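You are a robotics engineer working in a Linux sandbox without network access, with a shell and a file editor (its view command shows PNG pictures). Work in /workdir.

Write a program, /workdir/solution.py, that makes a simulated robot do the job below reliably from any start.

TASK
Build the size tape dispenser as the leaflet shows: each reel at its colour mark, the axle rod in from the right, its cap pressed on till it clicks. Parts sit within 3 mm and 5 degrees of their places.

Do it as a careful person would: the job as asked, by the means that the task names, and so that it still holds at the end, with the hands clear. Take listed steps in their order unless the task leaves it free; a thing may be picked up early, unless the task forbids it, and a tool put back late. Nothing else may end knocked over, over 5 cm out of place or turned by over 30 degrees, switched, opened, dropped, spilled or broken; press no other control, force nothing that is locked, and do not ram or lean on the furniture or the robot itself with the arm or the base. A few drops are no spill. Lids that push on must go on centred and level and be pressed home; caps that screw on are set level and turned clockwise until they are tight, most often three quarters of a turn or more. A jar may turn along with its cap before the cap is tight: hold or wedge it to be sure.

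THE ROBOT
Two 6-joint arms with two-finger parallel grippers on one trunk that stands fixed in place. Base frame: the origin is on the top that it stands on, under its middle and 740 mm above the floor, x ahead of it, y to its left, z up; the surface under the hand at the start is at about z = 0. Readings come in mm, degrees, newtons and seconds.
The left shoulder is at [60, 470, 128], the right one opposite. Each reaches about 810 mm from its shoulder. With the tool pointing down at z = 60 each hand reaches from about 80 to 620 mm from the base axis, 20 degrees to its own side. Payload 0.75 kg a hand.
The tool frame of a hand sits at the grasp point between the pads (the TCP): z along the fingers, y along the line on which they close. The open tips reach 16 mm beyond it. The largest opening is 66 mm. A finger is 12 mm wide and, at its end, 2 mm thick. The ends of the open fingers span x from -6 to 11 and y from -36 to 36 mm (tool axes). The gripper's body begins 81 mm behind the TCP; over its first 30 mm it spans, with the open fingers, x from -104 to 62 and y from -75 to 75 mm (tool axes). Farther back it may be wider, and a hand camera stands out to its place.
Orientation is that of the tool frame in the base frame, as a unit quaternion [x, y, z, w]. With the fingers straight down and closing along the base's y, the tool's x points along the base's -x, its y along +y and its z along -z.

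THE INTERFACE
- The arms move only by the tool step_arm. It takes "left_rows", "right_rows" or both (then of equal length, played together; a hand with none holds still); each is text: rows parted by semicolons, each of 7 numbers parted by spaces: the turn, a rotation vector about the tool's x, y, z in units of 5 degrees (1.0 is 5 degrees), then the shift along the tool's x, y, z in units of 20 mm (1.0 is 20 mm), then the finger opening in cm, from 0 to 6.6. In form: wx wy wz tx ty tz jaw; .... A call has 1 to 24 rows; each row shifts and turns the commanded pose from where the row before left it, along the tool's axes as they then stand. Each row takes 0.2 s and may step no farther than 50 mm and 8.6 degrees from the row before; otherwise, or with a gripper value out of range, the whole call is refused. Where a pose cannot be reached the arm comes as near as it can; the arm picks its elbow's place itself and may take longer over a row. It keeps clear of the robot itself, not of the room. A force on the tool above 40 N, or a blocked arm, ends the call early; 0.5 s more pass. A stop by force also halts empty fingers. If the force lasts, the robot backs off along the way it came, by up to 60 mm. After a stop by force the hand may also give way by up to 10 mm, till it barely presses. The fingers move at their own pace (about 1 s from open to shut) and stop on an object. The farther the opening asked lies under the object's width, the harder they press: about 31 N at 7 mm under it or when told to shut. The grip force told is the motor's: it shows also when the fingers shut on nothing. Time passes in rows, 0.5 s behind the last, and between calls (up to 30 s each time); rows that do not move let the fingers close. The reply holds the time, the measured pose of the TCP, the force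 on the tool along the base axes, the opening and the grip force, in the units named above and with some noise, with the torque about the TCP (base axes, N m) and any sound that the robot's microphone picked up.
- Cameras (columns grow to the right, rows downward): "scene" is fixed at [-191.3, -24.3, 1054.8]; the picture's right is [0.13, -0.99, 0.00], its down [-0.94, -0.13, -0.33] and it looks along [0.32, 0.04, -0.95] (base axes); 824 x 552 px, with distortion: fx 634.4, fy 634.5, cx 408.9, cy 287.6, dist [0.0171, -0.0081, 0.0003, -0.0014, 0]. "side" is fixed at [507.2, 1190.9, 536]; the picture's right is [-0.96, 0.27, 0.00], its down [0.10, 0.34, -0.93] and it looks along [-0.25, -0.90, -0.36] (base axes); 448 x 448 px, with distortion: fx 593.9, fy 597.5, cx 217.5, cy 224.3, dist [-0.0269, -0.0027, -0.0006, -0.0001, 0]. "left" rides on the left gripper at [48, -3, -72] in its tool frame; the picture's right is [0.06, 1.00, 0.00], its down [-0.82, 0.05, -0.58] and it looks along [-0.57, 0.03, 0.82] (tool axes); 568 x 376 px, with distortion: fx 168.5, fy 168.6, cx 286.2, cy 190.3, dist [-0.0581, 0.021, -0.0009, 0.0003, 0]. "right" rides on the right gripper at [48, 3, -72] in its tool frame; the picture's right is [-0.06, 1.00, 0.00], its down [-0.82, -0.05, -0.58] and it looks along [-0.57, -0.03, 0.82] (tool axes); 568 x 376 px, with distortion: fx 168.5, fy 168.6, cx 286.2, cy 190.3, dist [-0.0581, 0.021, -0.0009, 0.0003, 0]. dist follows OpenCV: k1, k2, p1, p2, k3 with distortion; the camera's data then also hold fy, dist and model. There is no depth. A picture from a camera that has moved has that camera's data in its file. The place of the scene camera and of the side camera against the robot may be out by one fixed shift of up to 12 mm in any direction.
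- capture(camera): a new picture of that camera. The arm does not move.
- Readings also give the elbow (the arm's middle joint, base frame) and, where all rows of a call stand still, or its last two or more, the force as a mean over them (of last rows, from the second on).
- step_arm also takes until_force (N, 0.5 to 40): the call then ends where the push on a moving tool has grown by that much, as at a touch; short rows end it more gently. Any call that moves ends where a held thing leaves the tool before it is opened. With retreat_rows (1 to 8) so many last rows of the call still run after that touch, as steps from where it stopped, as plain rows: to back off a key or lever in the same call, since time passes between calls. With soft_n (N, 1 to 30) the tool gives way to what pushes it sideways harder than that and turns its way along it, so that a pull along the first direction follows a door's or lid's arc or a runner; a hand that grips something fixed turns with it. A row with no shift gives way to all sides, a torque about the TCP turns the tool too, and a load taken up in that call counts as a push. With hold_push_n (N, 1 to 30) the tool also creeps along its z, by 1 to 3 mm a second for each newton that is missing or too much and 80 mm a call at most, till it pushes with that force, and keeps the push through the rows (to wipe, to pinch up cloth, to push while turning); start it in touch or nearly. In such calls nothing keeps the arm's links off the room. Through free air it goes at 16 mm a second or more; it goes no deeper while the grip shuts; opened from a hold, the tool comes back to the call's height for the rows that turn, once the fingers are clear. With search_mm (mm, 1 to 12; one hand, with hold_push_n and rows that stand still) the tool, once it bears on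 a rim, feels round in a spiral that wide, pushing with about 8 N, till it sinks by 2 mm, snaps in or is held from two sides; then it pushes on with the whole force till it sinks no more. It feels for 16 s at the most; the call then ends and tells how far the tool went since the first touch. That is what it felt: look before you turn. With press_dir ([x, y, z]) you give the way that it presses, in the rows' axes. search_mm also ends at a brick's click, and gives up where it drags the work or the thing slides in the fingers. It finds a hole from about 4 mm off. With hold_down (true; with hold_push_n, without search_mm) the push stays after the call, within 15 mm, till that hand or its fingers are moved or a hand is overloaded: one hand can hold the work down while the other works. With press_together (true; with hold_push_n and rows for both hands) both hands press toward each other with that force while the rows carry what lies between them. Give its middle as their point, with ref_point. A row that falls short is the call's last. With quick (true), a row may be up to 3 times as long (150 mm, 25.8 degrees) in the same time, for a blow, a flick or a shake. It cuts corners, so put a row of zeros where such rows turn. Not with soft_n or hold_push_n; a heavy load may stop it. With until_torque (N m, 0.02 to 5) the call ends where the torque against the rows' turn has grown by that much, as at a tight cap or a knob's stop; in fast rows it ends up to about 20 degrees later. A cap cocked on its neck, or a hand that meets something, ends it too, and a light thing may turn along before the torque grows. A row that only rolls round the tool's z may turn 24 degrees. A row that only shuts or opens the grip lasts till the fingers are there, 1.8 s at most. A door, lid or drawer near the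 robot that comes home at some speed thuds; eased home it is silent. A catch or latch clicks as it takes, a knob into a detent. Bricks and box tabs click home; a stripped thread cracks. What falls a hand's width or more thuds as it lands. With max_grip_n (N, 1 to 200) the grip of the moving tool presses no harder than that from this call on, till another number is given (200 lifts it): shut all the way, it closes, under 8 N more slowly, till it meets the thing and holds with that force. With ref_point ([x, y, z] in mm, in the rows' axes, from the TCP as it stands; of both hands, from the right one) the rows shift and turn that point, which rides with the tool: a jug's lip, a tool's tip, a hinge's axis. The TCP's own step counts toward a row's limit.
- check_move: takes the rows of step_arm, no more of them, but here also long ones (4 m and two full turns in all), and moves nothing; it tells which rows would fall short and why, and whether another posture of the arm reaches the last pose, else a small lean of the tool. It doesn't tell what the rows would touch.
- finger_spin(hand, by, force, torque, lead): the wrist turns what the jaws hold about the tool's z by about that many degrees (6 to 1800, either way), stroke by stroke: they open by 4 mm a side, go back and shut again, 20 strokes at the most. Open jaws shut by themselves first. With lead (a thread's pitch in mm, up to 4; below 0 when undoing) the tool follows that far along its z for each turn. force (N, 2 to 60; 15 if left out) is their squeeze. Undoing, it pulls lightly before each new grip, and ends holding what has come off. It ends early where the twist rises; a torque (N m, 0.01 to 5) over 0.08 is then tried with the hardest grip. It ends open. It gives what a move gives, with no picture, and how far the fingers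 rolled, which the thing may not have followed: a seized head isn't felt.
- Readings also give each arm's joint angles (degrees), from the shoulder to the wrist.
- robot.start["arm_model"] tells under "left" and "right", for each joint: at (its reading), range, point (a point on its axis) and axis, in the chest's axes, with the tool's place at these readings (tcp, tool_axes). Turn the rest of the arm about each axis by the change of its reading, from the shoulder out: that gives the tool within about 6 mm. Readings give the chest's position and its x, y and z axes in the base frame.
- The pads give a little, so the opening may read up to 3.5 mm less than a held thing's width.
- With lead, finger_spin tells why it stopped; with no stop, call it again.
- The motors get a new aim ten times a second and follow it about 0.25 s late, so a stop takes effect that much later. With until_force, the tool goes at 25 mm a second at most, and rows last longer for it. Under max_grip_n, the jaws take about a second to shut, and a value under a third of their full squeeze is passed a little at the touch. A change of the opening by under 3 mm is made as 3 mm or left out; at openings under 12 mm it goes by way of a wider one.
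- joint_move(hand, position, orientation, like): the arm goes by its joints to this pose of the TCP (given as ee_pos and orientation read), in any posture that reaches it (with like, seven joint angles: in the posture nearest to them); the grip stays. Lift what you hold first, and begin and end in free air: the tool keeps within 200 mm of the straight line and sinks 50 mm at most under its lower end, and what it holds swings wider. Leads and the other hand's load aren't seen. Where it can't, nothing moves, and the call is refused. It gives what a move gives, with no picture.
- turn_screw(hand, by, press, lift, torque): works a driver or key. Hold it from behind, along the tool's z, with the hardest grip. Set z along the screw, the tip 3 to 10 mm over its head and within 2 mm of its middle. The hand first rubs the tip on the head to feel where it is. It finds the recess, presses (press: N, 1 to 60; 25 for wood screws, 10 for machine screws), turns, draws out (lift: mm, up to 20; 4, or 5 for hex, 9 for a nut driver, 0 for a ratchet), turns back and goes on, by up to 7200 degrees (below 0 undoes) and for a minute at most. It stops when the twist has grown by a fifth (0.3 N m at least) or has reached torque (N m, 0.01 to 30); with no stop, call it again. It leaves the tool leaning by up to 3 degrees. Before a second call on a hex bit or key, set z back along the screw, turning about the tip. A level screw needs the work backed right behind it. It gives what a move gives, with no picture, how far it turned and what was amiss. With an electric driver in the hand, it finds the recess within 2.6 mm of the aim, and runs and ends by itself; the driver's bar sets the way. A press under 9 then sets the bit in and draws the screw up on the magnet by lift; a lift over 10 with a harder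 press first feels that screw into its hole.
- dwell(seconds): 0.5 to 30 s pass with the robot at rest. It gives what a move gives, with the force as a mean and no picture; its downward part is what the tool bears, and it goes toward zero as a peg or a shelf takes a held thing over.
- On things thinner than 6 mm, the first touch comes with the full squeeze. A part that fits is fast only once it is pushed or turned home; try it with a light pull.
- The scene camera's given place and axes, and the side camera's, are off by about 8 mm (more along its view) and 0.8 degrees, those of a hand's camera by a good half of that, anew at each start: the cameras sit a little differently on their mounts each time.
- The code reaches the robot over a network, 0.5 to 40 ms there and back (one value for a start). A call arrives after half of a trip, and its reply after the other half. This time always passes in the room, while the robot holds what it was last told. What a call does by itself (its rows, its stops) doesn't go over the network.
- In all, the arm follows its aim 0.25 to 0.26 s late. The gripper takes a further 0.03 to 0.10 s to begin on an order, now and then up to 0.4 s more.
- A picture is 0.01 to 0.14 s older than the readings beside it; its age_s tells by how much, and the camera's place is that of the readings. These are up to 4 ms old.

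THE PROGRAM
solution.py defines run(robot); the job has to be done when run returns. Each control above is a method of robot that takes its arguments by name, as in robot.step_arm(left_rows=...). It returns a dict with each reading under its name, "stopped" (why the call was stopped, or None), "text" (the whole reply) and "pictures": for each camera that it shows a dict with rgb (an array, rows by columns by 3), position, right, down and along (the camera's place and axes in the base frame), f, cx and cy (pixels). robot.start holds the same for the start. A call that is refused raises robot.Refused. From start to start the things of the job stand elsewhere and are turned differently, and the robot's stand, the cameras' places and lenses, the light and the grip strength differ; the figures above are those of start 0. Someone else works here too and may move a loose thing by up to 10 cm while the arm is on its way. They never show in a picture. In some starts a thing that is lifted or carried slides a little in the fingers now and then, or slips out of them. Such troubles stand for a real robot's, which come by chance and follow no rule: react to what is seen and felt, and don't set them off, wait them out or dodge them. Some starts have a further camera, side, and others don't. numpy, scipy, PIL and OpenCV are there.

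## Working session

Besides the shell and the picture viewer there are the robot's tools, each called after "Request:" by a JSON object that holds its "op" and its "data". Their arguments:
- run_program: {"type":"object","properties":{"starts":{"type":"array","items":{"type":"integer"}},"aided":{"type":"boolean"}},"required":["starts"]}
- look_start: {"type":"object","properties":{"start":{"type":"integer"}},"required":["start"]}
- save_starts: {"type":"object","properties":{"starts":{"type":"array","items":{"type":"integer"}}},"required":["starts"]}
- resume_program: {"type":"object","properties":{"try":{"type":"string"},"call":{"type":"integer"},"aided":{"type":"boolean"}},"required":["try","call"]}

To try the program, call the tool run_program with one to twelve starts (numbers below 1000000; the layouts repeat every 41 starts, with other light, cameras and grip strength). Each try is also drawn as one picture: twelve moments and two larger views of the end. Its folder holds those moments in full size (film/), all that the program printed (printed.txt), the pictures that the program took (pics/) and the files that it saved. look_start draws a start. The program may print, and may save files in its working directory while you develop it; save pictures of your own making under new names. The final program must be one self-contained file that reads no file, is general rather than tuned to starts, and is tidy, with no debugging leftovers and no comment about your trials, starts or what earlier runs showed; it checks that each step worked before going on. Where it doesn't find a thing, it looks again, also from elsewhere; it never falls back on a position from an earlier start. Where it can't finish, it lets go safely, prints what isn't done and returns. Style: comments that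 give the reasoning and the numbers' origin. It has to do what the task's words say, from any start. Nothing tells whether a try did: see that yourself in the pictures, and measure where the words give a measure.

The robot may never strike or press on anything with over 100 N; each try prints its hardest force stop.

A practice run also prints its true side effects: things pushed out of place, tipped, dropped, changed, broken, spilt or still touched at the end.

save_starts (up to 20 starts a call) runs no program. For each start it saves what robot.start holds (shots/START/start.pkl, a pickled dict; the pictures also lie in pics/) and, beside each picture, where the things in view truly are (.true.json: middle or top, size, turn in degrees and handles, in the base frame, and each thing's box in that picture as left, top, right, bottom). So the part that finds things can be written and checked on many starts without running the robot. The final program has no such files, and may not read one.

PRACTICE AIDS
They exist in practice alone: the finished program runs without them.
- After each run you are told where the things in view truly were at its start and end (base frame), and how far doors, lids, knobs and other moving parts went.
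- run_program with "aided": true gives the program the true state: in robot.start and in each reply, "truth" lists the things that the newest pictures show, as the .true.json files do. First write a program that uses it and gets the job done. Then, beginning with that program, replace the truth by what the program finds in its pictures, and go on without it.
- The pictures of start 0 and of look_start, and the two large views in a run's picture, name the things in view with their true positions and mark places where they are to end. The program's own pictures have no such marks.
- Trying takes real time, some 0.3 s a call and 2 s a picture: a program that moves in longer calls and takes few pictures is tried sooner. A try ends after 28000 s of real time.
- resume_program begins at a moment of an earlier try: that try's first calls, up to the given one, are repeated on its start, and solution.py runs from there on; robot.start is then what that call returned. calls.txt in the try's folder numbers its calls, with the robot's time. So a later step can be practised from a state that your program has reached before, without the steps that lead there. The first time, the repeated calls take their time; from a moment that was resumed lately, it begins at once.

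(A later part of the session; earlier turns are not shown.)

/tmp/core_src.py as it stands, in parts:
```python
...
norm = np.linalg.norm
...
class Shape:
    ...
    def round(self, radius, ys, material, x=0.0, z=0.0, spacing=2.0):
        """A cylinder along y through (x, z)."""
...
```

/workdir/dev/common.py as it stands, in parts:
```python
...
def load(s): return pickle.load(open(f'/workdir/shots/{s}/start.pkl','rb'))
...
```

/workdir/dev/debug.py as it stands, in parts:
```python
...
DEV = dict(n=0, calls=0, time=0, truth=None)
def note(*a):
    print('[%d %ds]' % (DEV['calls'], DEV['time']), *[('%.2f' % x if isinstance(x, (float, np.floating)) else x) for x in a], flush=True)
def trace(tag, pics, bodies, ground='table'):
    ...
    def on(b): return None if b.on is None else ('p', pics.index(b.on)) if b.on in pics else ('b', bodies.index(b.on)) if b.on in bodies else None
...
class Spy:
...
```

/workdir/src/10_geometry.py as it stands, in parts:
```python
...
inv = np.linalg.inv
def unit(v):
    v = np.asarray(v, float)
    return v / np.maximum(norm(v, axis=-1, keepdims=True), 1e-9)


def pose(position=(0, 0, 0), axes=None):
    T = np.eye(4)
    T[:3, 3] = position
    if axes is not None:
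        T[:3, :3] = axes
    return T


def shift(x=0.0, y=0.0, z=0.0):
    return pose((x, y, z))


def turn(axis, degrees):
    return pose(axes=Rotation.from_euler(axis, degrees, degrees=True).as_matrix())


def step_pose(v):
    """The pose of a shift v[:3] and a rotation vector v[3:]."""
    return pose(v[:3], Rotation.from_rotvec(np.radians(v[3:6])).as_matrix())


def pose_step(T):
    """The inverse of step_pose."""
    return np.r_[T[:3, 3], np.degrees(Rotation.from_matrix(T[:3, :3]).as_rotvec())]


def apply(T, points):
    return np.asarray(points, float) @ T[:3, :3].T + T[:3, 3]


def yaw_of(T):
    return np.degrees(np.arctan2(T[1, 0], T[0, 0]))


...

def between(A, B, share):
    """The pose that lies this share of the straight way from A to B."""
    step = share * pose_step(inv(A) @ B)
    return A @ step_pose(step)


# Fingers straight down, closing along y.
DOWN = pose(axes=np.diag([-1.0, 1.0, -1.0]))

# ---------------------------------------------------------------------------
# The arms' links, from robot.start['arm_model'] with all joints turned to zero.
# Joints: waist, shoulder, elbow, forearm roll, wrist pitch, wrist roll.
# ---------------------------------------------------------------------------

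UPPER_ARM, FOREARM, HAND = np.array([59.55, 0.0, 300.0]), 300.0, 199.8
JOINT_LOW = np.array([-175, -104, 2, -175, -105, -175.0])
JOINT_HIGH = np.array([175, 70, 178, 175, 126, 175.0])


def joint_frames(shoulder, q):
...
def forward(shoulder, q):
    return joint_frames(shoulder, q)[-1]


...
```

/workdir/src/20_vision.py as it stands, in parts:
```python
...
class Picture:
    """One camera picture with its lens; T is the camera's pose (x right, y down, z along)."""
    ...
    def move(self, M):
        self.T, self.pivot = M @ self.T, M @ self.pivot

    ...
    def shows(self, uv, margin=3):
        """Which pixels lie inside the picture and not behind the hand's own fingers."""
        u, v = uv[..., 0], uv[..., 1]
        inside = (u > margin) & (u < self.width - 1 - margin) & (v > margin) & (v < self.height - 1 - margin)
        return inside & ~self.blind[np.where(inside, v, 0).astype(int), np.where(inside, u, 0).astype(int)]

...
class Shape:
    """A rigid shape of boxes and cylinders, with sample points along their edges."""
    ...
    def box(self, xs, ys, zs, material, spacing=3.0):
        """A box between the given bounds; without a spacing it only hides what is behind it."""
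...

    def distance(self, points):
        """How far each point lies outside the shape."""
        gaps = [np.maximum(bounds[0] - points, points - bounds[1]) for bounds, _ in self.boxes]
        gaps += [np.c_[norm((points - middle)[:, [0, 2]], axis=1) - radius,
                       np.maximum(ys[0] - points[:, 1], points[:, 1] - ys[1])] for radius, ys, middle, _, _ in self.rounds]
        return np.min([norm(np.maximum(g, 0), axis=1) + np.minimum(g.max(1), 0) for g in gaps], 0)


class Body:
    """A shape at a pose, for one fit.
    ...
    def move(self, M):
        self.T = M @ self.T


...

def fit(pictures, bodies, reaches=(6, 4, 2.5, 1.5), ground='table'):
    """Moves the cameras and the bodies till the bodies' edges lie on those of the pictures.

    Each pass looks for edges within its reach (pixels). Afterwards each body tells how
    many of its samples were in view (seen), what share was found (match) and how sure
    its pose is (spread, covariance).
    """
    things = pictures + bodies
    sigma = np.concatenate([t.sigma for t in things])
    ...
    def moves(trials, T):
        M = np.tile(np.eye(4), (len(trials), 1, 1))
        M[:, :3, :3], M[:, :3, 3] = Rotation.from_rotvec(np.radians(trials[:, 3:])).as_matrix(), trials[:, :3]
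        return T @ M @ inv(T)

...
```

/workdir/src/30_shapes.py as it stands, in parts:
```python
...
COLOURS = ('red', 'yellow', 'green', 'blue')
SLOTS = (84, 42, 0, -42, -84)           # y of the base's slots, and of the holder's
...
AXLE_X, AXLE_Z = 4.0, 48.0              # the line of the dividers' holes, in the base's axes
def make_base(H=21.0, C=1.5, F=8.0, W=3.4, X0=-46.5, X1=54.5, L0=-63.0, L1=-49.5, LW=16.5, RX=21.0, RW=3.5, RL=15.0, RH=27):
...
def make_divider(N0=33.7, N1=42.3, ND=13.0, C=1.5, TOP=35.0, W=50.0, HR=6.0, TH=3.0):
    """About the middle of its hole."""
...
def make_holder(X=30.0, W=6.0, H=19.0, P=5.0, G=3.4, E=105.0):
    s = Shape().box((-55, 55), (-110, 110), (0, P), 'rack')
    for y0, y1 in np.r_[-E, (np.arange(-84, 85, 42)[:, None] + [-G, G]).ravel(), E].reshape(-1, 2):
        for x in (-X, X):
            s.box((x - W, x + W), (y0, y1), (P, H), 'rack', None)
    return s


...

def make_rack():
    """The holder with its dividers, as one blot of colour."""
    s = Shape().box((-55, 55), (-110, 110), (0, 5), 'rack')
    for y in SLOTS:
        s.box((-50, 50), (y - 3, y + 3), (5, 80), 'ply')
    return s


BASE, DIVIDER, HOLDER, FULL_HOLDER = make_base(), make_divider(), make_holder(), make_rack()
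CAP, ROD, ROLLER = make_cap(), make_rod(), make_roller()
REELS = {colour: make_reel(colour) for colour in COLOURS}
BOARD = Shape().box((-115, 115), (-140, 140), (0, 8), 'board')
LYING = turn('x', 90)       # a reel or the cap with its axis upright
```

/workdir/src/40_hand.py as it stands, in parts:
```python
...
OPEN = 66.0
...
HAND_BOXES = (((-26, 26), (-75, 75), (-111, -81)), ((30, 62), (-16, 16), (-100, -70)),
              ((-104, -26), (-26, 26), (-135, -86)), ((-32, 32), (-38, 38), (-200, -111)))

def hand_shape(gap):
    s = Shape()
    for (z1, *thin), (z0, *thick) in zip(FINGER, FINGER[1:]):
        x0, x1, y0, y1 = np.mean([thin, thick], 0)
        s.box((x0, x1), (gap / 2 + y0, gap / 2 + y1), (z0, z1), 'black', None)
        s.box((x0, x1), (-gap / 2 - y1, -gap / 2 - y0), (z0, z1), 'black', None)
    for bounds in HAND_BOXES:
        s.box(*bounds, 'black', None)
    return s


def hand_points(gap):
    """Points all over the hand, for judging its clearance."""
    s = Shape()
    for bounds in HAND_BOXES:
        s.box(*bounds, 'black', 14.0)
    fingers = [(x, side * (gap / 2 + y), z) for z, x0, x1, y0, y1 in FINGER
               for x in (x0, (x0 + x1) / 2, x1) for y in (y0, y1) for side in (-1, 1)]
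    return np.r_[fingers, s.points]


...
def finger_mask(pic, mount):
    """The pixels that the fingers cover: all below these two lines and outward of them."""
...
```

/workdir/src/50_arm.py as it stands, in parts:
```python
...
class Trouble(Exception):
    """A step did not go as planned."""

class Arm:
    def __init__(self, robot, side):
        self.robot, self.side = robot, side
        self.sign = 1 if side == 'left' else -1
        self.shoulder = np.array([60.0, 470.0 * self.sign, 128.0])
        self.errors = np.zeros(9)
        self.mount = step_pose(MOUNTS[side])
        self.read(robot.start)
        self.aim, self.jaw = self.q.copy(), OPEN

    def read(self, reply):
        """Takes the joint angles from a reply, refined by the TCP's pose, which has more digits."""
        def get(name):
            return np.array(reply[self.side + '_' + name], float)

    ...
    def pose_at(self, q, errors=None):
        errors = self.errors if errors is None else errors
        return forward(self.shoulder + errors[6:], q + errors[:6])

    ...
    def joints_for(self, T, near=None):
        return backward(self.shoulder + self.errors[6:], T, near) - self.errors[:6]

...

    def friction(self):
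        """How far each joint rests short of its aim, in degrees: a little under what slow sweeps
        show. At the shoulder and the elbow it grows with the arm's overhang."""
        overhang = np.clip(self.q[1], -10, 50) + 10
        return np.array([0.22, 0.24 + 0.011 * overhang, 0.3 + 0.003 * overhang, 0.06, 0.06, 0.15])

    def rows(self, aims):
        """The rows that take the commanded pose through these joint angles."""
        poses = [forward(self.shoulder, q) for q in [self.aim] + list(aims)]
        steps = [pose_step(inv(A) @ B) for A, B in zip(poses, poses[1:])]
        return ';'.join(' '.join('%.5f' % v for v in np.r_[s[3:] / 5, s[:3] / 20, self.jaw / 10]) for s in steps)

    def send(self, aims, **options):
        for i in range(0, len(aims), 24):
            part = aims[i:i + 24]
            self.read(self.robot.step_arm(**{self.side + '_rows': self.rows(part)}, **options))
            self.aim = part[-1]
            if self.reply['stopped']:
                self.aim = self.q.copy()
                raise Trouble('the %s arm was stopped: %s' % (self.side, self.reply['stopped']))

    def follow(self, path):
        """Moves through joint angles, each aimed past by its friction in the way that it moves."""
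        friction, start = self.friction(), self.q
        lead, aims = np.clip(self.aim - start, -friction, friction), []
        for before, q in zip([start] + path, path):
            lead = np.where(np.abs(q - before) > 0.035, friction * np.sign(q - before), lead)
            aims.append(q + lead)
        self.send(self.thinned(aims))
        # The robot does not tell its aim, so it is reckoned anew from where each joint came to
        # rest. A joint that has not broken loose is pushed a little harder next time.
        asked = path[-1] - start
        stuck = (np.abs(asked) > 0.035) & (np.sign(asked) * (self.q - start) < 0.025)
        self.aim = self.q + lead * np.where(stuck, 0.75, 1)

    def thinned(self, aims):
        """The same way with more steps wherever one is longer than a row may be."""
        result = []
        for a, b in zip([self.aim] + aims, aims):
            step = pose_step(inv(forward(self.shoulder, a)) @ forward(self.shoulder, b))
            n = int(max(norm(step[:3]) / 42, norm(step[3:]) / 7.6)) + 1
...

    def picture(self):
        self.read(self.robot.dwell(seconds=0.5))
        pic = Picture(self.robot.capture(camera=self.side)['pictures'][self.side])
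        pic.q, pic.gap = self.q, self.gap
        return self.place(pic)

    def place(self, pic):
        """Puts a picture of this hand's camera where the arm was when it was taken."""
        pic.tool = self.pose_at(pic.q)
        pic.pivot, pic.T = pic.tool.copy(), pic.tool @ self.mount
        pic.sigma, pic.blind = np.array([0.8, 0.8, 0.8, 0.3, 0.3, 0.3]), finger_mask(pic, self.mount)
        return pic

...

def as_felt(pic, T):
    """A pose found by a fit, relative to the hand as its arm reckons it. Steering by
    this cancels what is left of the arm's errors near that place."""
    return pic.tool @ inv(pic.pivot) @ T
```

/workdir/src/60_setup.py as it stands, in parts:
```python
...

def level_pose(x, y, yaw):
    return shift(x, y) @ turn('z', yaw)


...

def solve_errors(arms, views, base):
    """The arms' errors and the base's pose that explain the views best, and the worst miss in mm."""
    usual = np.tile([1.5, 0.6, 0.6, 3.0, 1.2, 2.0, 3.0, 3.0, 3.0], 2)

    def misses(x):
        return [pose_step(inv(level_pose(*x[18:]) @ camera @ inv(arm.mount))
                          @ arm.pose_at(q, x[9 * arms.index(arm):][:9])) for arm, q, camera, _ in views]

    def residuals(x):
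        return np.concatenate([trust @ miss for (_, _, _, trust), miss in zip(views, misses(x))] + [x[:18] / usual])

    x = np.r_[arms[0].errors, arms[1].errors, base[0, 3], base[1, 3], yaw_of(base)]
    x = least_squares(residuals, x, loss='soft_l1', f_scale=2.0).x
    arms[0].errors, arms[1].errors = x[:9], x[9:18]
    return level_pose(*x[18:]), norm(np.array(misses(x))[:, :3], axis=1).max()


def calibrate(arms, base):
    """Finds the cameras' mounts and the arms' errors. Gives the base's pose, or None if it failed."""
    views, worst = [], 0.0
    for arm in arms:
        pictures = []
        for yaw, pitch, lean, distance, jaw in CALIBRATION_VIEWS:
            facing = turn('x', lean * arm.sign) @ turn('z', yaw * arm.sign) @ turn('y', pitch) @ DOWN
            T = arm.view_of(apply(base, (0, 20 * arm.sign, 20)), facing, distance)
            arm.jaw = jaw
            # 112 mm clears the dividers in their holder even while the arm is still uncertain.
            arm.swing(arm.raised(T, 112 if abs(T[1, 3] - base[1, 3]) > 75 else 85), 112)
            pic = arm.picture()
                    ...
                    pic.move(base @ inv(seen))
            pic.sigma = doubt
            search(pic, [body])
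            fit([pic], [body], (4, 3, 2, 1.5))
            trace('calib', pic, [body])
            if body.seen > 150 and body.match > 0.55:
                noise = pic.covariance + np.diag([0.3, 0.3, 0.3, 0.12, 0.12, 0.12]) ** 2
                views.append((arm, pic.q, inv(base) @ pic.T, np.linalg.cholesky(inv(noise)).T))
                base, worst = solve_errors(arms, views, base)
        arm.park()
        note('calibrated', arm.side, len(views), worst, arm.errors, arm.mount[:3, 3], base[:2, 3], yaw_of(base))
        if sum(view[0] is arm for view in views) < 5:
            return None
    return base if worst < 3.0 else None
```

Request:
{"op": "run_program", "data": {"starts": [3,8], "aided": true}}

```text
start 3: the program ran to its end; ended at 240 s after 294 calls; force stops 0; side effects: none; picture: runs/012_start3/film.png
truly, at the start (base frame, mm): tape dispenser base middle [337.0, 0.0, 14.0], turned -90.0 degrees; plywood divider middle [327.0, 364.0, 43.0], turned -90.0 degrees; plywood divider middle [327.0, 322.0, 43.0], turned -90.0 degrees; plywood divider middle [327.0, 280.0, 43.0], turned -90.0 degrees; plywood divider middle [327.0, 238.0, 43.0], turned -90.0 degrees; plywood divider middle [327.0, 196.0, 43.0], turned -90.0 degrees; size tape reel middle [359.0, -280.0, 20.0], turned -90.0 degrees; size tape reel middle [292.0, -162.0, 20.0], turned 57.0 degrees; size tape reel middle [399.0, -186.0, 20.0], turned -173.0 degrees; size tape reel middle [275.0, -280.0, 20.0], turned 30.0 degrees; axle rod middle [347.0, -415.0, 26.0], turned -90.0 degrees; guide roller middle [347.0, -339.0, 26.0], turned -90.0 degrees; guide roller middle [347.0, -377.0, 26.0], turned -90.0 degrees; end cap middle [546.0, -251.0, 10.0],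 turned -94.0 degrees; tape dispenser leaflet middle [581.0, 9.0, 133.0], turned -88.0 degrees; reel board middle [347.0, -300.0, 13.0], turned -90.0 degrees
truly, at the end (base frame, mm): tape dispenser base middle [337.0, 0.0, 14.0], turned -90.0 degrees; plywood divider middle [327.0, 364.0, 43.0], turned -90.0 degrees; plywood divider middle [327.0, 322.0, 43.0], turned -90.0 degrees; plywood divider middle [327.0, 280.0, 43.0], turned -90.0 degrees; plywood divider middle [327.0, 238.0, 43.0], turned -90.0 degrees; plywood divider middle [327.0, 196.0, 43.0], turned -90.0 degrees; size tape reel middle [359.0, -280.0, 20.0], turned -90.0 degrees; size tape reel middle [292.0, -162.0, 20.0], turned 57.0 degrees; size tape reel middle [399.0, -186.0, 20.0], turned -173.0 degrees; size tape reel middle [275.0, -280.0, 20.0], turned 30.0 degrees; axle rod middle [347.0, -415.0, 26.0], turned -90.0 degrees; guide roller middle [347.0, -339.0, 26.0], turned -90.0 degrees; guide roller middle [347.0, -377.0, 26.0], turned -90.0 degrees; end cap middle [546.0, -251.0, 10.0], turned -94.0 degrees; divider holder middle [327.0, 280.0, 10.0], turned -90.0 degrees; reel board middle [347.0, -300.0, 13.0], turned -90.0 degrees

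start 8: the program ran to its end; ended at 239 s after 294 calls; force stops 0; side effects: none; picture: runs/012_start8/film.png
truly, at the start (base frame, mm): tape dispenser base middle [287.0, 50.0, 14.0], turned -90.0 degrees; plywood divider middle [277.0, 414.0, 43.0], turned -90.0 degrees; plywood divider middle [277.0, 372.0, 43.0], turned -90.0 degrees; plywood divider middle [277.0, 330.0, 43.0], turned -90.0 degrees; plywood divider middle [277.0, 288.0, 43.0], turned -90.0 degrees; plywood divider middle [277.0, 246.0, 43.0], turned -90.0 degrees; size tape reel middle [309.0, -230.0, 20.0], turned -90.0 degrees; size tape reel middle [217.0, -123.0, 20.0], turned 15.0 degrees; size tape reel middle [339.0, -113.0, 20.0], turned -89.0 degrees; size tape reel middle [225.0, -230.0, 20.0], turned 30.0 degrees; axle rod middle [297.0, -365.0, 26.0], turned -90.0 degrees; guide roller middle [297.0, -289.0, 26.0], turned -90.0 degrees; guide roller middle [297.0, -327.0, 26.0], turned -90.0 degrees; end cap middle [463.0, -168.0, 10.0], turned 150.0 degrees; tape dispenser leaflet middle [542.0, 80.0, 133.0], turned -86.0 degrees; reel board middle [297.0, -250.0, 13.0], turned -90.0 degrees
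truly, at the end (base frame, mm): tape dispenser base middle [287.0, 50.0, 14.0], turned -90.0 degrees; plywood divider middle [277.0, 414.0, 43.0], turned -90.0 degrees; plywood divider middle [277.0, 372.0, 43.0], turned -90.0 degrees; plywood divider middle [277.0, 330.0, 43.0], turned -90.0 degrees; plywood divider middle [277.0, 288.0, 43.0], turned -90.0 degrees; plywood divider middle [277.0, 246.0, 43.0], turned -90.0 degrees; size tape reel middle [309.0, -230.0, 20.0], turned -90.0 degrees; size tape reel middle [217.0, -123.0, 20.0], turned 15.0 degrees; size tape reel middle [339.0, -113.0, 20.0], turned -89.0 degrees; size tape reel middle [225.0, -230.0, 20.0], turned 30.0 degrees; axle rod middle [297.0, -365.0, 26.0], turned -90.0 degrees; guide roller middle [297.0, -289.0, 26.0], turned -90.0 degrees; guide roller middle [297.0, -327.0, 26.0], turned -90.0 degrees; end cap middle [463.0, -168.0, 10.0], turned 150.0 degrees; divider holder middle [277.0, 330.0, 10.0], turned -90.0 degrees; tape dispenser leaflet middle [542.0, 80.0, 133.0], turned -86.0 degrees
```

```bash
cd /workdir/dev; cat > t.py <<'E'
from common import *
import sys
Rs=[pickle.load(open(f,'rb')) for f in glob.glob('../runs/%s_*/log.pkl'%sys.argv[1])]
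for v in Rs[0]:
    E=np.concatenate([R[v] for R in Rs]);H=np.linalg.norm(E[:,:,:2],axis=2)
    print(v,'h',np.sqrt((H**2).mean(0)),'z',np.sqrt((E[:,:,2]**2).mean(0)),'best',np.sqrt((H[:,:5].min(1)**2).mean()).round(2),'mean last',E[:,-1].mean(0))
E
python t.py 012
```

```text
(1, 5, 1, 1) h [1.43 1.29 1.28 0.92 1.15 1.39] z [2.82 1.78 1.96 1.36 1.   2.08] best 0.4 mean last [ 0.24 -0.62  1.29]
(1, 1, 0.3, 1) h [1.54 1.35 1.4  1.16 1.25 0.92] z [2.88 2.03 2.2  1.83 1.57 1.21] best 0.61 mean last [ 0.17 -0.25  0.69]
(0.6, 1, 0.3, 1) h [1.39 1.27 1.13 1.04 1.   1.1 ] z [2.68 1.37 1.29 1.18 1.24 2.28] best 0.71 mean last [ 0.3  -0.62  2.09]
(1, 0.3, 0.3, 1) h [1.39 1.39 1.27 1.56 1.18 2.81] z [4.02 2.17 1.95 2.27 1.91 3.36] best 0.76 mean last [ 1.4  -2.    3.15]
(1, 0, 0, 0.7) h [3.15 1.51 1.29 1.58 1.85 2.65] z [5.03 1.81 2.04 2.32 2.21 4.12] best 0.92 mean last [ 1.34 -1.84  3.83]
(1, 0, 0.3, 1) h [3.19 1.11 2.07 2.22 2.01 3.81] z [6.62 1.94 2.87 2.7  2.39 5.52] best 0.69 mean last [ 2.27 -2.89  5.47]
```

```bash
cd /workdir; python - <<'E'
import re
s=open('src/50_arm.py').read()
a=s.index('    def friction(self):');b=s.index('    def picture(self):')
s=s[:a]+'''    def friction(self):
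        """How far each joint rests short of its aim, in degrees, as slow sweeps show it.
        At the shoulder and the elbow it grows with the arm's overhang."""
        overhang = np.clip(self.q[1], -10, 50) + 10
        return self.drag * [0.25, 0.26 + 0.012 * overhang, 0.32 + 0.003 * overhang, 0.08, 0.08, 0.2]

    def rows(self, aims):
        """The rows that take the commanded pose through these joint angles."""
        poses = [forward(self.shoulder, q) for q in [self.aim] + list(aims)]
        steps = [pose_step(inv(A) @ B) for A, B in zip(poses, poses[1:])]
        return ';'.join(' '.join('%.5f' % v for v in np.r_[s[3:] / 5, s[:3] / 20, self.jaw / 10]) for s in steps)

    def send(self, aims, **options):
        for i in range(0, len(aims), 24):
            part = aims[i:i + 24]
            self.read(self.robot.step_arm(**{self.side + '_rows': self.rows(part)}, **options))
            self.aim = part[-1]
            if self.reply['stopped']:
                self.aim = self.q.copy()
                raise Stopped('the %s arm was stopped: %s' % (self.side, self.reply['stopped']))

    def follow(self, path, touching=False, **options):
        """Moves through joint angles, each aimed past by its friction in the way that it moves."""
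        friction, start = self.friction(), self.q
        first = lead = np.clip(self.aim - start, -friction, friction)
        aims = []
        for before, q in zip([start] + path, path):
            lead = np.clip(lead + 5 * (q - before), -friction, friction)
            aims.append(q + lead)
        self.send(self.thinned(aims), **options)
        if not touching:
            # The robot does not tell its aim, so in free air it is reckoned anew from where the
            # joints came to rest. One that turned about and fell short has more friction than thought.
            turned = (first * lead < -0.8 * friction ** 2) & (np.abs(path[-1] - start) > 1)
            short = np.clip((path[-1] - self.q) / (2 * lead + 1e-9), -0.6, 0.6)
            self.drag[:3] = np.clip(self.drag * (1 + 0.2 * short * turned), 0.6, 2.0)[:3]
            self.aim = self.q + lead

    def thinned(self, aims):
        """The same way with more steps wherever one is longer than a row may be."""
        result = []
        for a, b in zip([self.aim] + aims, aims):
            step = pose_step(inv(forward(self.shoulder, a)) @ forward(self.shoulder, b))
            n = int(max(norm(step[:3]) / 42, norm(step[3:]) / 7.6)) + 1
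            result += list(np.linspace(a, b, n + 1)[1:])
        return result

    def line(self, T, pace=30.0, about=(0, 0, 0), **options):
        """Straight to T, at pace mm a row at most; the point about (tool axes) goes straight."""
        start, end, path = self.T @ shift(*about), T @ shift(*about), [self.q]
        step = pose_step(inv(start) @ end)
        n = int(max(norm(step[:3]), 4.3 * norm(step[3:])) / pace) + 1
        for i in range(n):
            P = between(start, end, (i + 1) / n) @ inv(shift(*about))
            path.append(self.joints_for(P, path[-1]))
            if norm((self.pose_at(path[-1]) - P)[:3, 3]) > 1 or path[-1][2] < 18:
                raise Trouble('the %s arm cannot reach %s' % (self.side, P[:3, 3].round()))
        self.follow(path[1:], **options)

    def miss(self, T, points, way):
        """How far the points (tool axes) lie from where T puts them; along way it counts less."""
        off = apply(self.T, points) - apply(T, points)
        return norm(off - 0.6 * np.outer(off @ way, way), axis=1).max()

    def settle(self, T, tolerance=0.8, points=((0, 0, 0),), way=UP, tries=8):
        """Corrects till the miss is within tolerance. Each move scatters by nearly a
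        millimetre, so the tolerance is eased a little with every try."""
        for attempt in range(tries):
            if self.miss(T, points, way) < tolerance * (1 + 0.1 * attempt) \\
                    and norm(pose_step(inv(self.T) @ T)[3:]) < 1.2:
                break
            self.line(T)
        return self.miss(T, points, way)

    def way(self, start, T, floor=0.0):
        """Joint angles from start to the pose T, lifted where the TCP would sag below floor."""
        end = self.joints_for(T)
        poses = [self.pose_at(q) for q in np.linspace(start, end, 13)]
        steps = np.array([pose_step(inv(A) @ B) for A, B in zip(poses, poses[1:])])
        n = int(12 * max(norm(steps[:, :3], axis=1).max() / 36, norm(steps[:, 3:], axis=1).max() / 7)) + 2
        path = []
        for share in np.linspace(0, 1, n + 1)[1:]:
            q = start + (end - start) * (share - 0.06 * np.sin(2 * np.pi * share))
            P = self.pose_at(q)
            sag = min(floor, T[2, 3], poses[0][2, 3]) - P[2, 3]
            path.append(self.joints_for(shift(z=sag) @ P, q) if sag > 0 else q)
        return path

    def swing(self, T, floor=0.0):
        self.follow(self.way(self.q, T, floor))

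    def raised(self, T, height):
        """T lifted to height, and drawn toward the shoulder if it is out of reach there."""
        return self.within_reach(shift(z=max(height - T[2, 3], 0)) @ T)

    def within_reach(self, T):
        for _ in range(60):
            if self.joints_for(T)[2] > 26:
                break
            T = shift(*4 * unit((self.shoulder - T[:3, 3])[:2])) @ T
        return T

    def grip(self, jaw, **options):
        self.jaw = float(np.clip(jaw, 0, OPEN))
        self.send([self.aim], **options)

'''+s[b:]
s=s.replace('''class Arm:
''','''class Stopped(Trouble):
    """The robot ended a move early."""


class Arm:
''',1).replace("self.errors = np.zeros(9)\n","self.errors, self.drag = np.zeros(9), np.ones(6)\n")
s=s.replace("        self.aim, self.jaw = self.q.copy(), OPEN\n","""        self.aim, self.jaw = self.q.copy(), OPEN
        # Out of the other arm's way and out of the scene camera's view.
        self.rest = shift(290, 490 * self.sign, 210) @ DOWN
""")
s=s[:s.index('\n\ndef as_felt')]
s=s.replace("pic.sigma, pic.blind = np.array([0.8, 0.8, 0.8, 0.3, 0.3, 0.3]), finger_mask(pic, self.mount)","pic.blind = finger_mask(pic, self.mount)")
open('src/50_arm.py','w').write(s)
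s=open('src/10_geometry.py').read()
s=s.replace('''def between(A, B, share):
    """The pose that lies this share of the straight way from A to B."""
    step = share * pose_step(inv(A) @ B)
    return A @ step_pose(step)

''','''def between(A, B, share):
    """The pose that lies this share of the straight way from A to B."""
    return A @ step_pose(share * pose_step(inv(A) @ B))


def level_pose(x, y, yaw):
    return shift(x, y) @ turn('z', yaw)


def flattened(T):
    return level_pose(T[0, 3], T[1, 3], yaw_of(T))


def spun(T, toward):
    """T turned about its own y till its z points as nearly as can be toward a direction."""
    x, _, z = np.asarray(toward, float) @ T[:3, :3]
    return T @ turn('y', np.degrees(np.arctan2(x, z)))

''').replace("# Fingers straight down","UP = np.array([0.0, 0.0, 1.0])\n# Fingers straight down")
open('src/10_geometry.py','w').write(s)
s=open('src/60_setup.py').read()
a=s.index('def level_pose');b=s.index('def solve_errors')
s=s[:a]+s[b:]
s=s.replace('''    views, worst = [], 0.0
''','''    views, failures = [], 0
''').replace('''                base, worst = solve_errors(arms, views, base)
        arm.park()
''','''                base, worst = solve_errors(arms, views, base)
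                failures += 2 * (worst > 4)
            else:
                failures += 1
            if failures > 2:
                return None
        arm.swing(arm.rest, 150)
''').replace('''        if sum(view[0] is arm for view in views) < 5:
            return None
    return base if worst < 3.0 else None''','''    return base''').replace('''or None if it failed."""''','''or None if the
    views do not agree, as when the base has been moved meanwhile."""''')
open('src/60_setup.py','w').write(s)
E
cat > src/70_bench.py <<'E'


# ---------------------------------------------------------------------------
# The bench: where the parts are, how to see them and how to move among them
# ---------------------------------------------------------------------------

class Part:
    """A thing on the bench. It lies loose, or rides on another part or in a hand."""

    def __init__(self, name, shape, T=np.eye(4), on=None):
        self.name, self.shape, self.on, self.local = name, shape, on, T
        self.seated = False

    @property
    def T(self):
        return self.local if self.on is None else self.on.T @ self.local

    def put(self, T, on=None):
        self.on, self.local = on, T if on is None else inv(on.T) @ T


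# How far a pose may be off before a look (mm and degrees, along and about its own axes).
ON_TABLE = (3, 3, 1.5, 0.5, 0.5, 2)
IN_SLOT = (0.7, 0.3, 0.3, 1.5, 0.2, 0.3)
# The mast's foot and pole, and an arm's pedestal.
MAST = Shape().round(48, (0, 700), 'black', spacing=None)
PEDESTAL = Shape().round(112, (0, 25), 'black', spacing=None).round(75, (0, 170), 'black', spacing=None)
LEAFLET = Shape().box((0, 200), (0, 600), (0, 330), 'table', None)


class Bench:
    def __init__(self, robot):
        self.robot = robot
        self.left, self.right = self.arms = [Arm(robot, 'left'), Arm(robot, 'right')]
        self.base, self.holder, self.board = Part('base', BASE), Part('holder', HOLDER), Part('board', BOARD)
        self.dividers = [Part('divider', DIVIDER, shift(0, y, 45), self.holder) for y in SLOTS[::-1]]
        self.reels = {colour: Part(colour + ' reel', REELS[colour]) for colour in COLOURS}
        self.rod, self.cap = Part('rod', ROD), Part('cap', CAP)
        self.rollers = [Part('roller', ROLLER), Part('roller', ROLLER)]
        self.parts = [self.base, self.holder, self.board, *self.dividers, *self.reels.values(),
                      self.rod, self.cap, *self.rollers]
        self.fixtures = [Part('mast', MAST, LYING)]
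        self.fixtures += [Part('pedestal', PEDESTAL, shift(*arm.shoulder[:2]) @ LYING) for arm in self.arms]
        self.scene_error = np.eye(4)

    def load(self, arm):
        return next((part for part in self.parts if part.on is arm), None)

    def other(self, arm):
        return self.arms[arm is self.left]

    # ----- seeing -----

    def scene(self):
        pic = Picture(self.robot.capture(camera='scene')['pictures']['scene'])
        pic.move(self.scene_error)
        return pic

    def outline(self, part):
        """What to look for when a part is lost: its shape, the height of most of it, its likely turns."""
        if part is self.holder:
            slots = [d.local[1, 3] for d in self.dividers if d.on is part]
            return make_rack(slots), 45, range(-30, 31, 5)
        if part is self.base:
            return BASE, 21, range(-45, 46, 4)
        if part is self.board:
            return BOARD, 8, range(-15, 16, 3)
        return part.shape, part.T[2, 3] + 10, (0,)

    def spot(self, pic, part, radius, cell, least):
        shape, level, yaws = self.outline(part)
        found = spot(pic, shape, part.T, level, radius, yaws, cell, 1)
        note('spot', part.name, [(round(s, 2), T[:2, 3], round(yaw_of(T))) for s, T in found])
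        if found and found[0][0] > least:
            part.put(found[0][1])
            return True
        return False

    def survey(self):
        """Calibrates the arms at the base, then finds everything else with the scene camera."""
        for _ in range(4):
            for arm in self.arms:
                arm.line(arm.raised(arm.T, 150))
                arm.swing(arm.rest, 150)
            self.base.put(shift(300, 0))
            if self.spot(self.scene(), self.base, 280, 4, 0.25):
                base = calibrate(self.arms, self.base.T)
                if base is not None:
                    break
        else:
            raise Trouble('the base was not found')
        pic = self.scene()
        if self.spot(pic, self.base, 60, 3, 0.25):
            self.scene_error = shift(*(base - self.base.T)[:2, 3])
            pic.move(self.scene_error)
        self.base.put(base)
        self.holder.put(shift(300, 290))
        self.spot(pic, self.holder, 200, 3, 0.15)
        self.board.put(shift(320, -300))
        self.spot(pic, self.board, 150, 4, 0.15)
        for part in [*self.reels.values(), self.cap]:
            part.put(shift(330, -230, 16) @ LYING)
            self.spot(pic, part, 380, 2.5, 0.25)
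        for part, x, y in ((self.rollers[0], 0, -39), (self.rollers[1], 0, -77), (self.rod, -85, -115)):
            part.put(self.board.T @ shift(x, y, 26) @ turn('z', -90), self.board)
        # The leaflet leans back at about 27 degrees, behind the base; the hands keep out of all that room.
        self.leaflet = Part('leaflet', LEAFLET, shift(base[0, 3] + 145, -265) @ turn('y', 27))
        self.fixtures.append(self.leaflet)

    def measure(self, pic, doubts):
        """Fits the parts named in doubts, with what sits in them; the others only hide things."""
        bodies = {}
        for part in self.parts:
            rides = part.on in doubts and part.on is not self.board
            if part in doubts or rides or norm(part.T[:2, 3] - pic.T[:2, 3]) < 260:
                sigma = doubts.get(part, IN_SLOT if rides else (0,) * 6)
                bodies[part] = Body(part.shape, part.T, sigma, bodies.get(part.on), part in doubts or rides)
        fit([pic], list(bodies.values()), (7, 5, 3, 2, 1.5))
        trace('+'.join(part.name for part in doubts), pic, list(bodies.values()))
        return bodies

    # ----- moving -----

    def crowding(self, arm, T, gap, ignore=(), load=None):
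        """0 for a hand that is well clear of everything, more when it is near, infinite when too near.
        The fingers' ends may come within 2.5 mm; the rest, whose place is less sure, within 7."""
        points = hand_points(gap)
        margins = np.where(points[:, 2] > -25, 2.5, 7.0)
        if load is not None:
            points = np.r_[points, apply(load.local, load.shape.points[::9])]
            margins = np.r_[margins, np.full(len(points) - len(margins), -2.0)]
        points = apply(T, points)
        spare = [(points[:, 2] - margins).min()]
        for part in self.parts + self.fixtures:
            if part not in ignore and part.on is not arm:
                spare.append((part.shape.distance(apply(inv(part.T), points), 30) - margins).min())
        spare = np.array(spare)
        return np.inf if spare.min() < 0 else (np.maximum(1 - spare / 16, 0) ** 2).sum()

    def strain(self, arm, T):
        """0 for a pose that the arm takes easily, more near its limits, infinite beyond them."""
        room = min(arm.room(T), arm.room(shift(z=30) @ T) + 6)
        return np.inf if room < 0 else max(1 - room / 20, 0) ** 2

    def headroom(self, arm, T):
        """The TCP's height at which the hand and its load pass over the dividers (83 mm)."""
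        points, load = hand_points(arm.gap), self.load(arm)
        if load is not None:
            points = np.r_[points, apply(load.local, load.shape.points)]
        return 102 - (points @ T[2, :3]).min()

    def travel(self, arm, T):
        """To T over the top of everything: up, across and down. A short way is taken straight."""
        step = pose_step(inv(arm.T) @ T)
        if norm(step[:3]) < 25 and norm(step[3:]) < 12:
            return arm.line(T)
        height = max(self.headroom(arm, arm.T), self.headroom(arm, T))
        if arm.T[2, 3] < height - 8:
            arm.line(arm.raised(arm.T, height))
        above, load = arm.raised(T, height), self.load(arm)
        path = arm.way(arm.q, above, height)
        if any(np.isinf(self.crowding(arm, arm.pose_at(q), arm.gap, load=load)) for q in path[1:-1:2]):
            via = between(arm.T, above, 0.5)
            via[:3, 3] = 290, 290 * arm.sign, height + 40
            path = arm.way(arm.q, via if arm.room(via) > 0 else pose(via[:3, 3]) @ DOWN, height)
            path += arm.way(path[-1], above, height)
        arm.follow(path)
        if T[2, 3] < height:
            arm.line(T)

    def park(self, arm):
        if norm((arm.T - arm.rest)[:3, 3]) > 30:
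            self.travel(arm, arm.rest)

    def approach(self, arm, T):
        """Up to a pose where the hand should meet nothing; 14 N is more than the joints' friction shows."""
        arm.line(between(arm.T, T, min(1, 6 / max(norm((T - arm.T)[:3, 3]), 1))))
        arm.line(T, 12, until_force=14)

    def take(self, arm, part, T, width):
        """Closes the fingers, open about the part at T, and checks that they hold it."""
        arm.grip(0)
        note('took', part.name, arm.gap)
        if not width - 5 < arm.gap < width + 3:
            arm.grip(width + 14)
            raise Trouble('the %s was not between the fingers' % part.name)
        # The fingers have centred the part between them and squared it to their pads.
        local = inv(arm.T) @ part.T
        part.on, part.local, part.seated = arm, local, False
E
cat > src/80_job.py <<'E'


# ---------------------------------------------------------------------------
# The job
# ---------------------------------------------------------------------------

class Job(Bench):
    def see(self, arm, carrier, doubts=None):
        """A close look at the base or the holder. If it is not where it was, it is sought in the picture."""
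        pic = arm.picture()
        for again in (False, True):
            carrier.put(flattened(carrier.T))
            bodies = self.measure(pic, {carrier: ON_TABLE, **(doubts or {})})
            own = [b for part, b in bodies.items() if b.used and (part is carrier or part.on is carrier)]
            if sum(b.match * b.seen for b in own) > max(0.5 * sum(b.seen for b in own), 40):
                carrier.put(bodies[carrier].T)
                return bodies
            if again or not self.spot(pic, carrier, 120, 3, 0.2):
                raise Trouble('the %s is not where it was' % carrier.name)

    # ----- dividers -----

    def divider_grasp(self, arm, places):
        """How to hold a divider so that the arm reaches it at all these places, or None.

        The hand leans toward the robot, in the divider's plane: the arm reaches
        farther so, and the camera sees the near edge down to the slot.
        """
        grasps = [(shift(z=29) @ turn('y', -lean) @ DOWN @ shift(x=-2), ((lean - 18) / 35) ** 2)
                  for lean in (0, 9, 18, 27, 36)]
        costs = [cost + sum(self.strain(arm, T @ G) for T in places) for G, cost in grasps]
        return grasps[int(np.argmin(costs))][0] if min(costs) < np.inf else None

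    def slot(self, y):
        return self.base.T @ shift(AXLE_X, y, AXLE_Z)

    def draw_divider(self, arm, part, G):
        """Takes a divider out of the holder or the base."""
        carrier = part.on
        arm.jaw = 26
        for _ in range(4):
            hover = shift(z=38) @ part.T @ G
            self.travel(arm, arm.within_reach(hover))
            body = self.see(arm, carrier, {part: (2, 0.5, 0.4, 1.5, 0.3, 0.5)})[part]
            part.put(body.T, carrier)
            if norm((shift(z=38) @ part.T @ G - hover)[:3, 3]) < 8:
                break
        if body.match < 0.4:
            raise Trouble('no divider is seen in that slot')
        T = part.T @ G
        self.approach(arm, shift(z=3) @ T)
        arm.settle(T, 0.7)
        self.take(arm, part, T, 6)
        local = pose_step(G @ part.local)
        part.local = inv(G) @ step_pose(local * [1, 0, 1, 0, 1, 0])
        start = arm.T
        arm.line(shift(z=8) @ start, 3, touching=True)
        arm.line(arm.within_reach(shift(z=22) @ start), 6)

    def insert_divider(self, arm, part, y):
        """Lowers the held divider into a slot, whose mouth lies 13 mm above its floor."""
        def goal(height, aside=0.0):
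            return self.slot(y) @ shift(0, aside, height) @ inv(part.local)

        self.travel(arm, arm.within_reach(goal(34)))
        for aside in (0, 0, 1.2, -1.2, 0):
            for _ in range(4):
                body = self.see(arm, self.base, {part: (2, 0.3, 1.5, 0.4, 1.5, 0.4)})[part]
                if body.match > 0.4:
                    part.put(body.T, arm)
                feet = apply(part.local, [(-50, 0, -40), (50, 0, -40)])
                off = arm.miss(goal(21), feet, UP)
                note('off', off, pose_step(inv(self.slot(y)) @ part.T))
                if off < 2.5:
                    break
                arm.settle(goal(21), 1.5, feet)
            arm.line(goal(18, aside))
            miss = arm.settle(goal(15.5, aside), 0.9, feet)
            heights = []
            for height in (11, 7):
                arm.line(goal(height, aside), 4, touching=True)
                heights.append(pose_step(inv(self.slot(y)) @ part.T))
            note('miss', miss, *heights)
            if heights[-1][2] < 10:
                break
            arm.line(goal(21))
        else:
            raise Trouble('the divider does not enter its slot')
        arm.line(goal(-2), 4, touching=True)
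        note('down', pose_step(inv(self.slot(y)) @ part.T), arm.force)
        arm.line(arm.T, touching=True)
        arm.grip(24)
        part.put(self.slot(y), self.base)
        arm.line(arm.within_reach(shift(z=38) @ arm.T), 12)
        body = self.see(arm, self.base, {part: (2, 0.5, 3, 2, 2, 0.5)})[part]
        off = pose_step(inv(self.slot(y)) @ body.T)
        note('seated', off, body.spread)
        part.seated = True

    def seat_divider(self, part, y):
        """The dividers lie on the left. Those for slots beyond the left arm's reach are
        stood in a nearer slot, and the right arm takes them on from there."""
        free = [s for s in SLOTS if not any(d.on is self.base and abs(d.local[1, 3] - s) < 5 for d in self.dividers)]
        for first in sorted(free, key=lambda s: abs(s - y)):
            G = self.divider_grasp(self.left, [part.T, self.slot(first)])
            H = self.divider_grasp(self.right, [self.slot(first), self.slot(y)])
            if G is not None and (first == y or H is not None):
                break
        else:
            raise Trouble('no arm reaches that slot')
        self.draw_divider(self.left, part, G)
        self.insert_divider(self.left, part, first)
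        if first != y:
            self.park(self.left)
            self.draw_divider(self.right, part, H)
            self.insert_divider(self.right, part, y)
            self.park(self.right)
E
python - <<'E'
s=open('/workdir/src/30_shapes.py').read()
s=s.replace('''def make_rack():
    """The holder with its dividers, as one blot of colour."""''','''def make_rack(slots):
    """The holder with dividers in these slots, as one blot of colour."""''').replace('''    for y in SLOTS:
        s.box((-50, 50), (y - 3''','''    for y in slots:
        s.box((-50, 50), (y - 3''').replace("BASE, DIVIDER, HOLDER, FULL_HOLDER = make_base(), make_divider(), make_holder(), make_rack()","BASE, DIVIDER, HOLDER = make_base(), make_divider(), make_holder()")
open('/workdir/src/30_shapes.py','w').write(s)
s=open('/workdir/src/20_vision.py').read()
s=s.replace('''    def distance(self, points):
        """How far each point lies outside the shape."""
''','''    def distance(self, points, enough):
        """How far each point lies outside the shape; beyond enough, only roughly."""
        if len(self.points):
            rough = np.maximum(self.points.min(0) - points, points - self.points.max(0)).max(1)
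            if rough.min() > enough:
                return rough
''')
open('/workdir/src/20_vision.py','w').write(s)
s=open('/workdir/src/40_hand.py').read()
s=s.replace('''def hand_points(gap):
    """Points all over the hand, for judging its clearance."""
    s = Shape()
    for bounds in HAND_BOXES:
        s.box(*bounds, 'black', 14.0)
''','''def hand_points(gap):
    """Points all over the hand, for judging its clearance."""
''').replace("return np.r_[fingers, s.points]","return np.r_[fingers, HAND_BODY]").replace('''

def hand_shape(gap):''','''HAND_BODY = np.concatenate([Shape().box(*bounds, 'black', 18.0).points for bounds in HAND_BOXES])


def hand_shape(gap):''')
open('/workdir/src/40_hand.py','w').write(s)
E
cat >> dev/debug.py <<'E'
def checkpoint(job, tag):
    r = job.robot
    job.robot = None
    for a in job.arms: a.robot = None; a.reply = {k: v for k, v in a.reply.items() if k not in ('pictures', 'truth')}
    names = {id(v): k for k, v in globals().items() if isinstance(v, Shape)}
    names.update({id(v): 'REELS["%s"]' % k for k, v in REELS.items()})
    import io
    class P(pickle.Pickler):
        def persistent_id(self, o):
            if isinstance(o, Shape) and id(o) in names: return names[id(o)]
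            if isinstance(o, type) and o.__name__ in ('Job', 'Arm', 'Part', 'Shape'): return o.__name__
    f = io.BytesIO(); P(f, 2).dump(job)
    open('cp_%04d_%s.pkl' % (DEV['calls'], tag), 'wb').write(f.getvalue())
    job.robot = r
    for a in job.arms: a.robot = r
    note('checkpoint', tag)
def restore(robot, data):
    import io, base64
    class U(pickle.Unpickler):
        def persistent_load(self, name): return eval(name)
    job = U(io.BytesIO(base64.b64decode(data))).load()
    job.robot = robot
    for a in job.arms: a.robot = robot
    return job
E
cat > dev/run1.py <<'E'
def run(robot):
    job=Job(Spy(robot))
    try:
        job.survey();checkpoint(job,'survey')
        for part,y in zip(job.dividers,SLOTS[::-1]):
            job.seat_divider(part,y);checkpoint(job,'div')
        job.park(job.left);checkpoint(job,'dividers')
        note([a.drag for a in job.arms])
    except Trouble as e: note('TROUBLE',e)
E
dev/build.sh run1.py
```

```text
built
```

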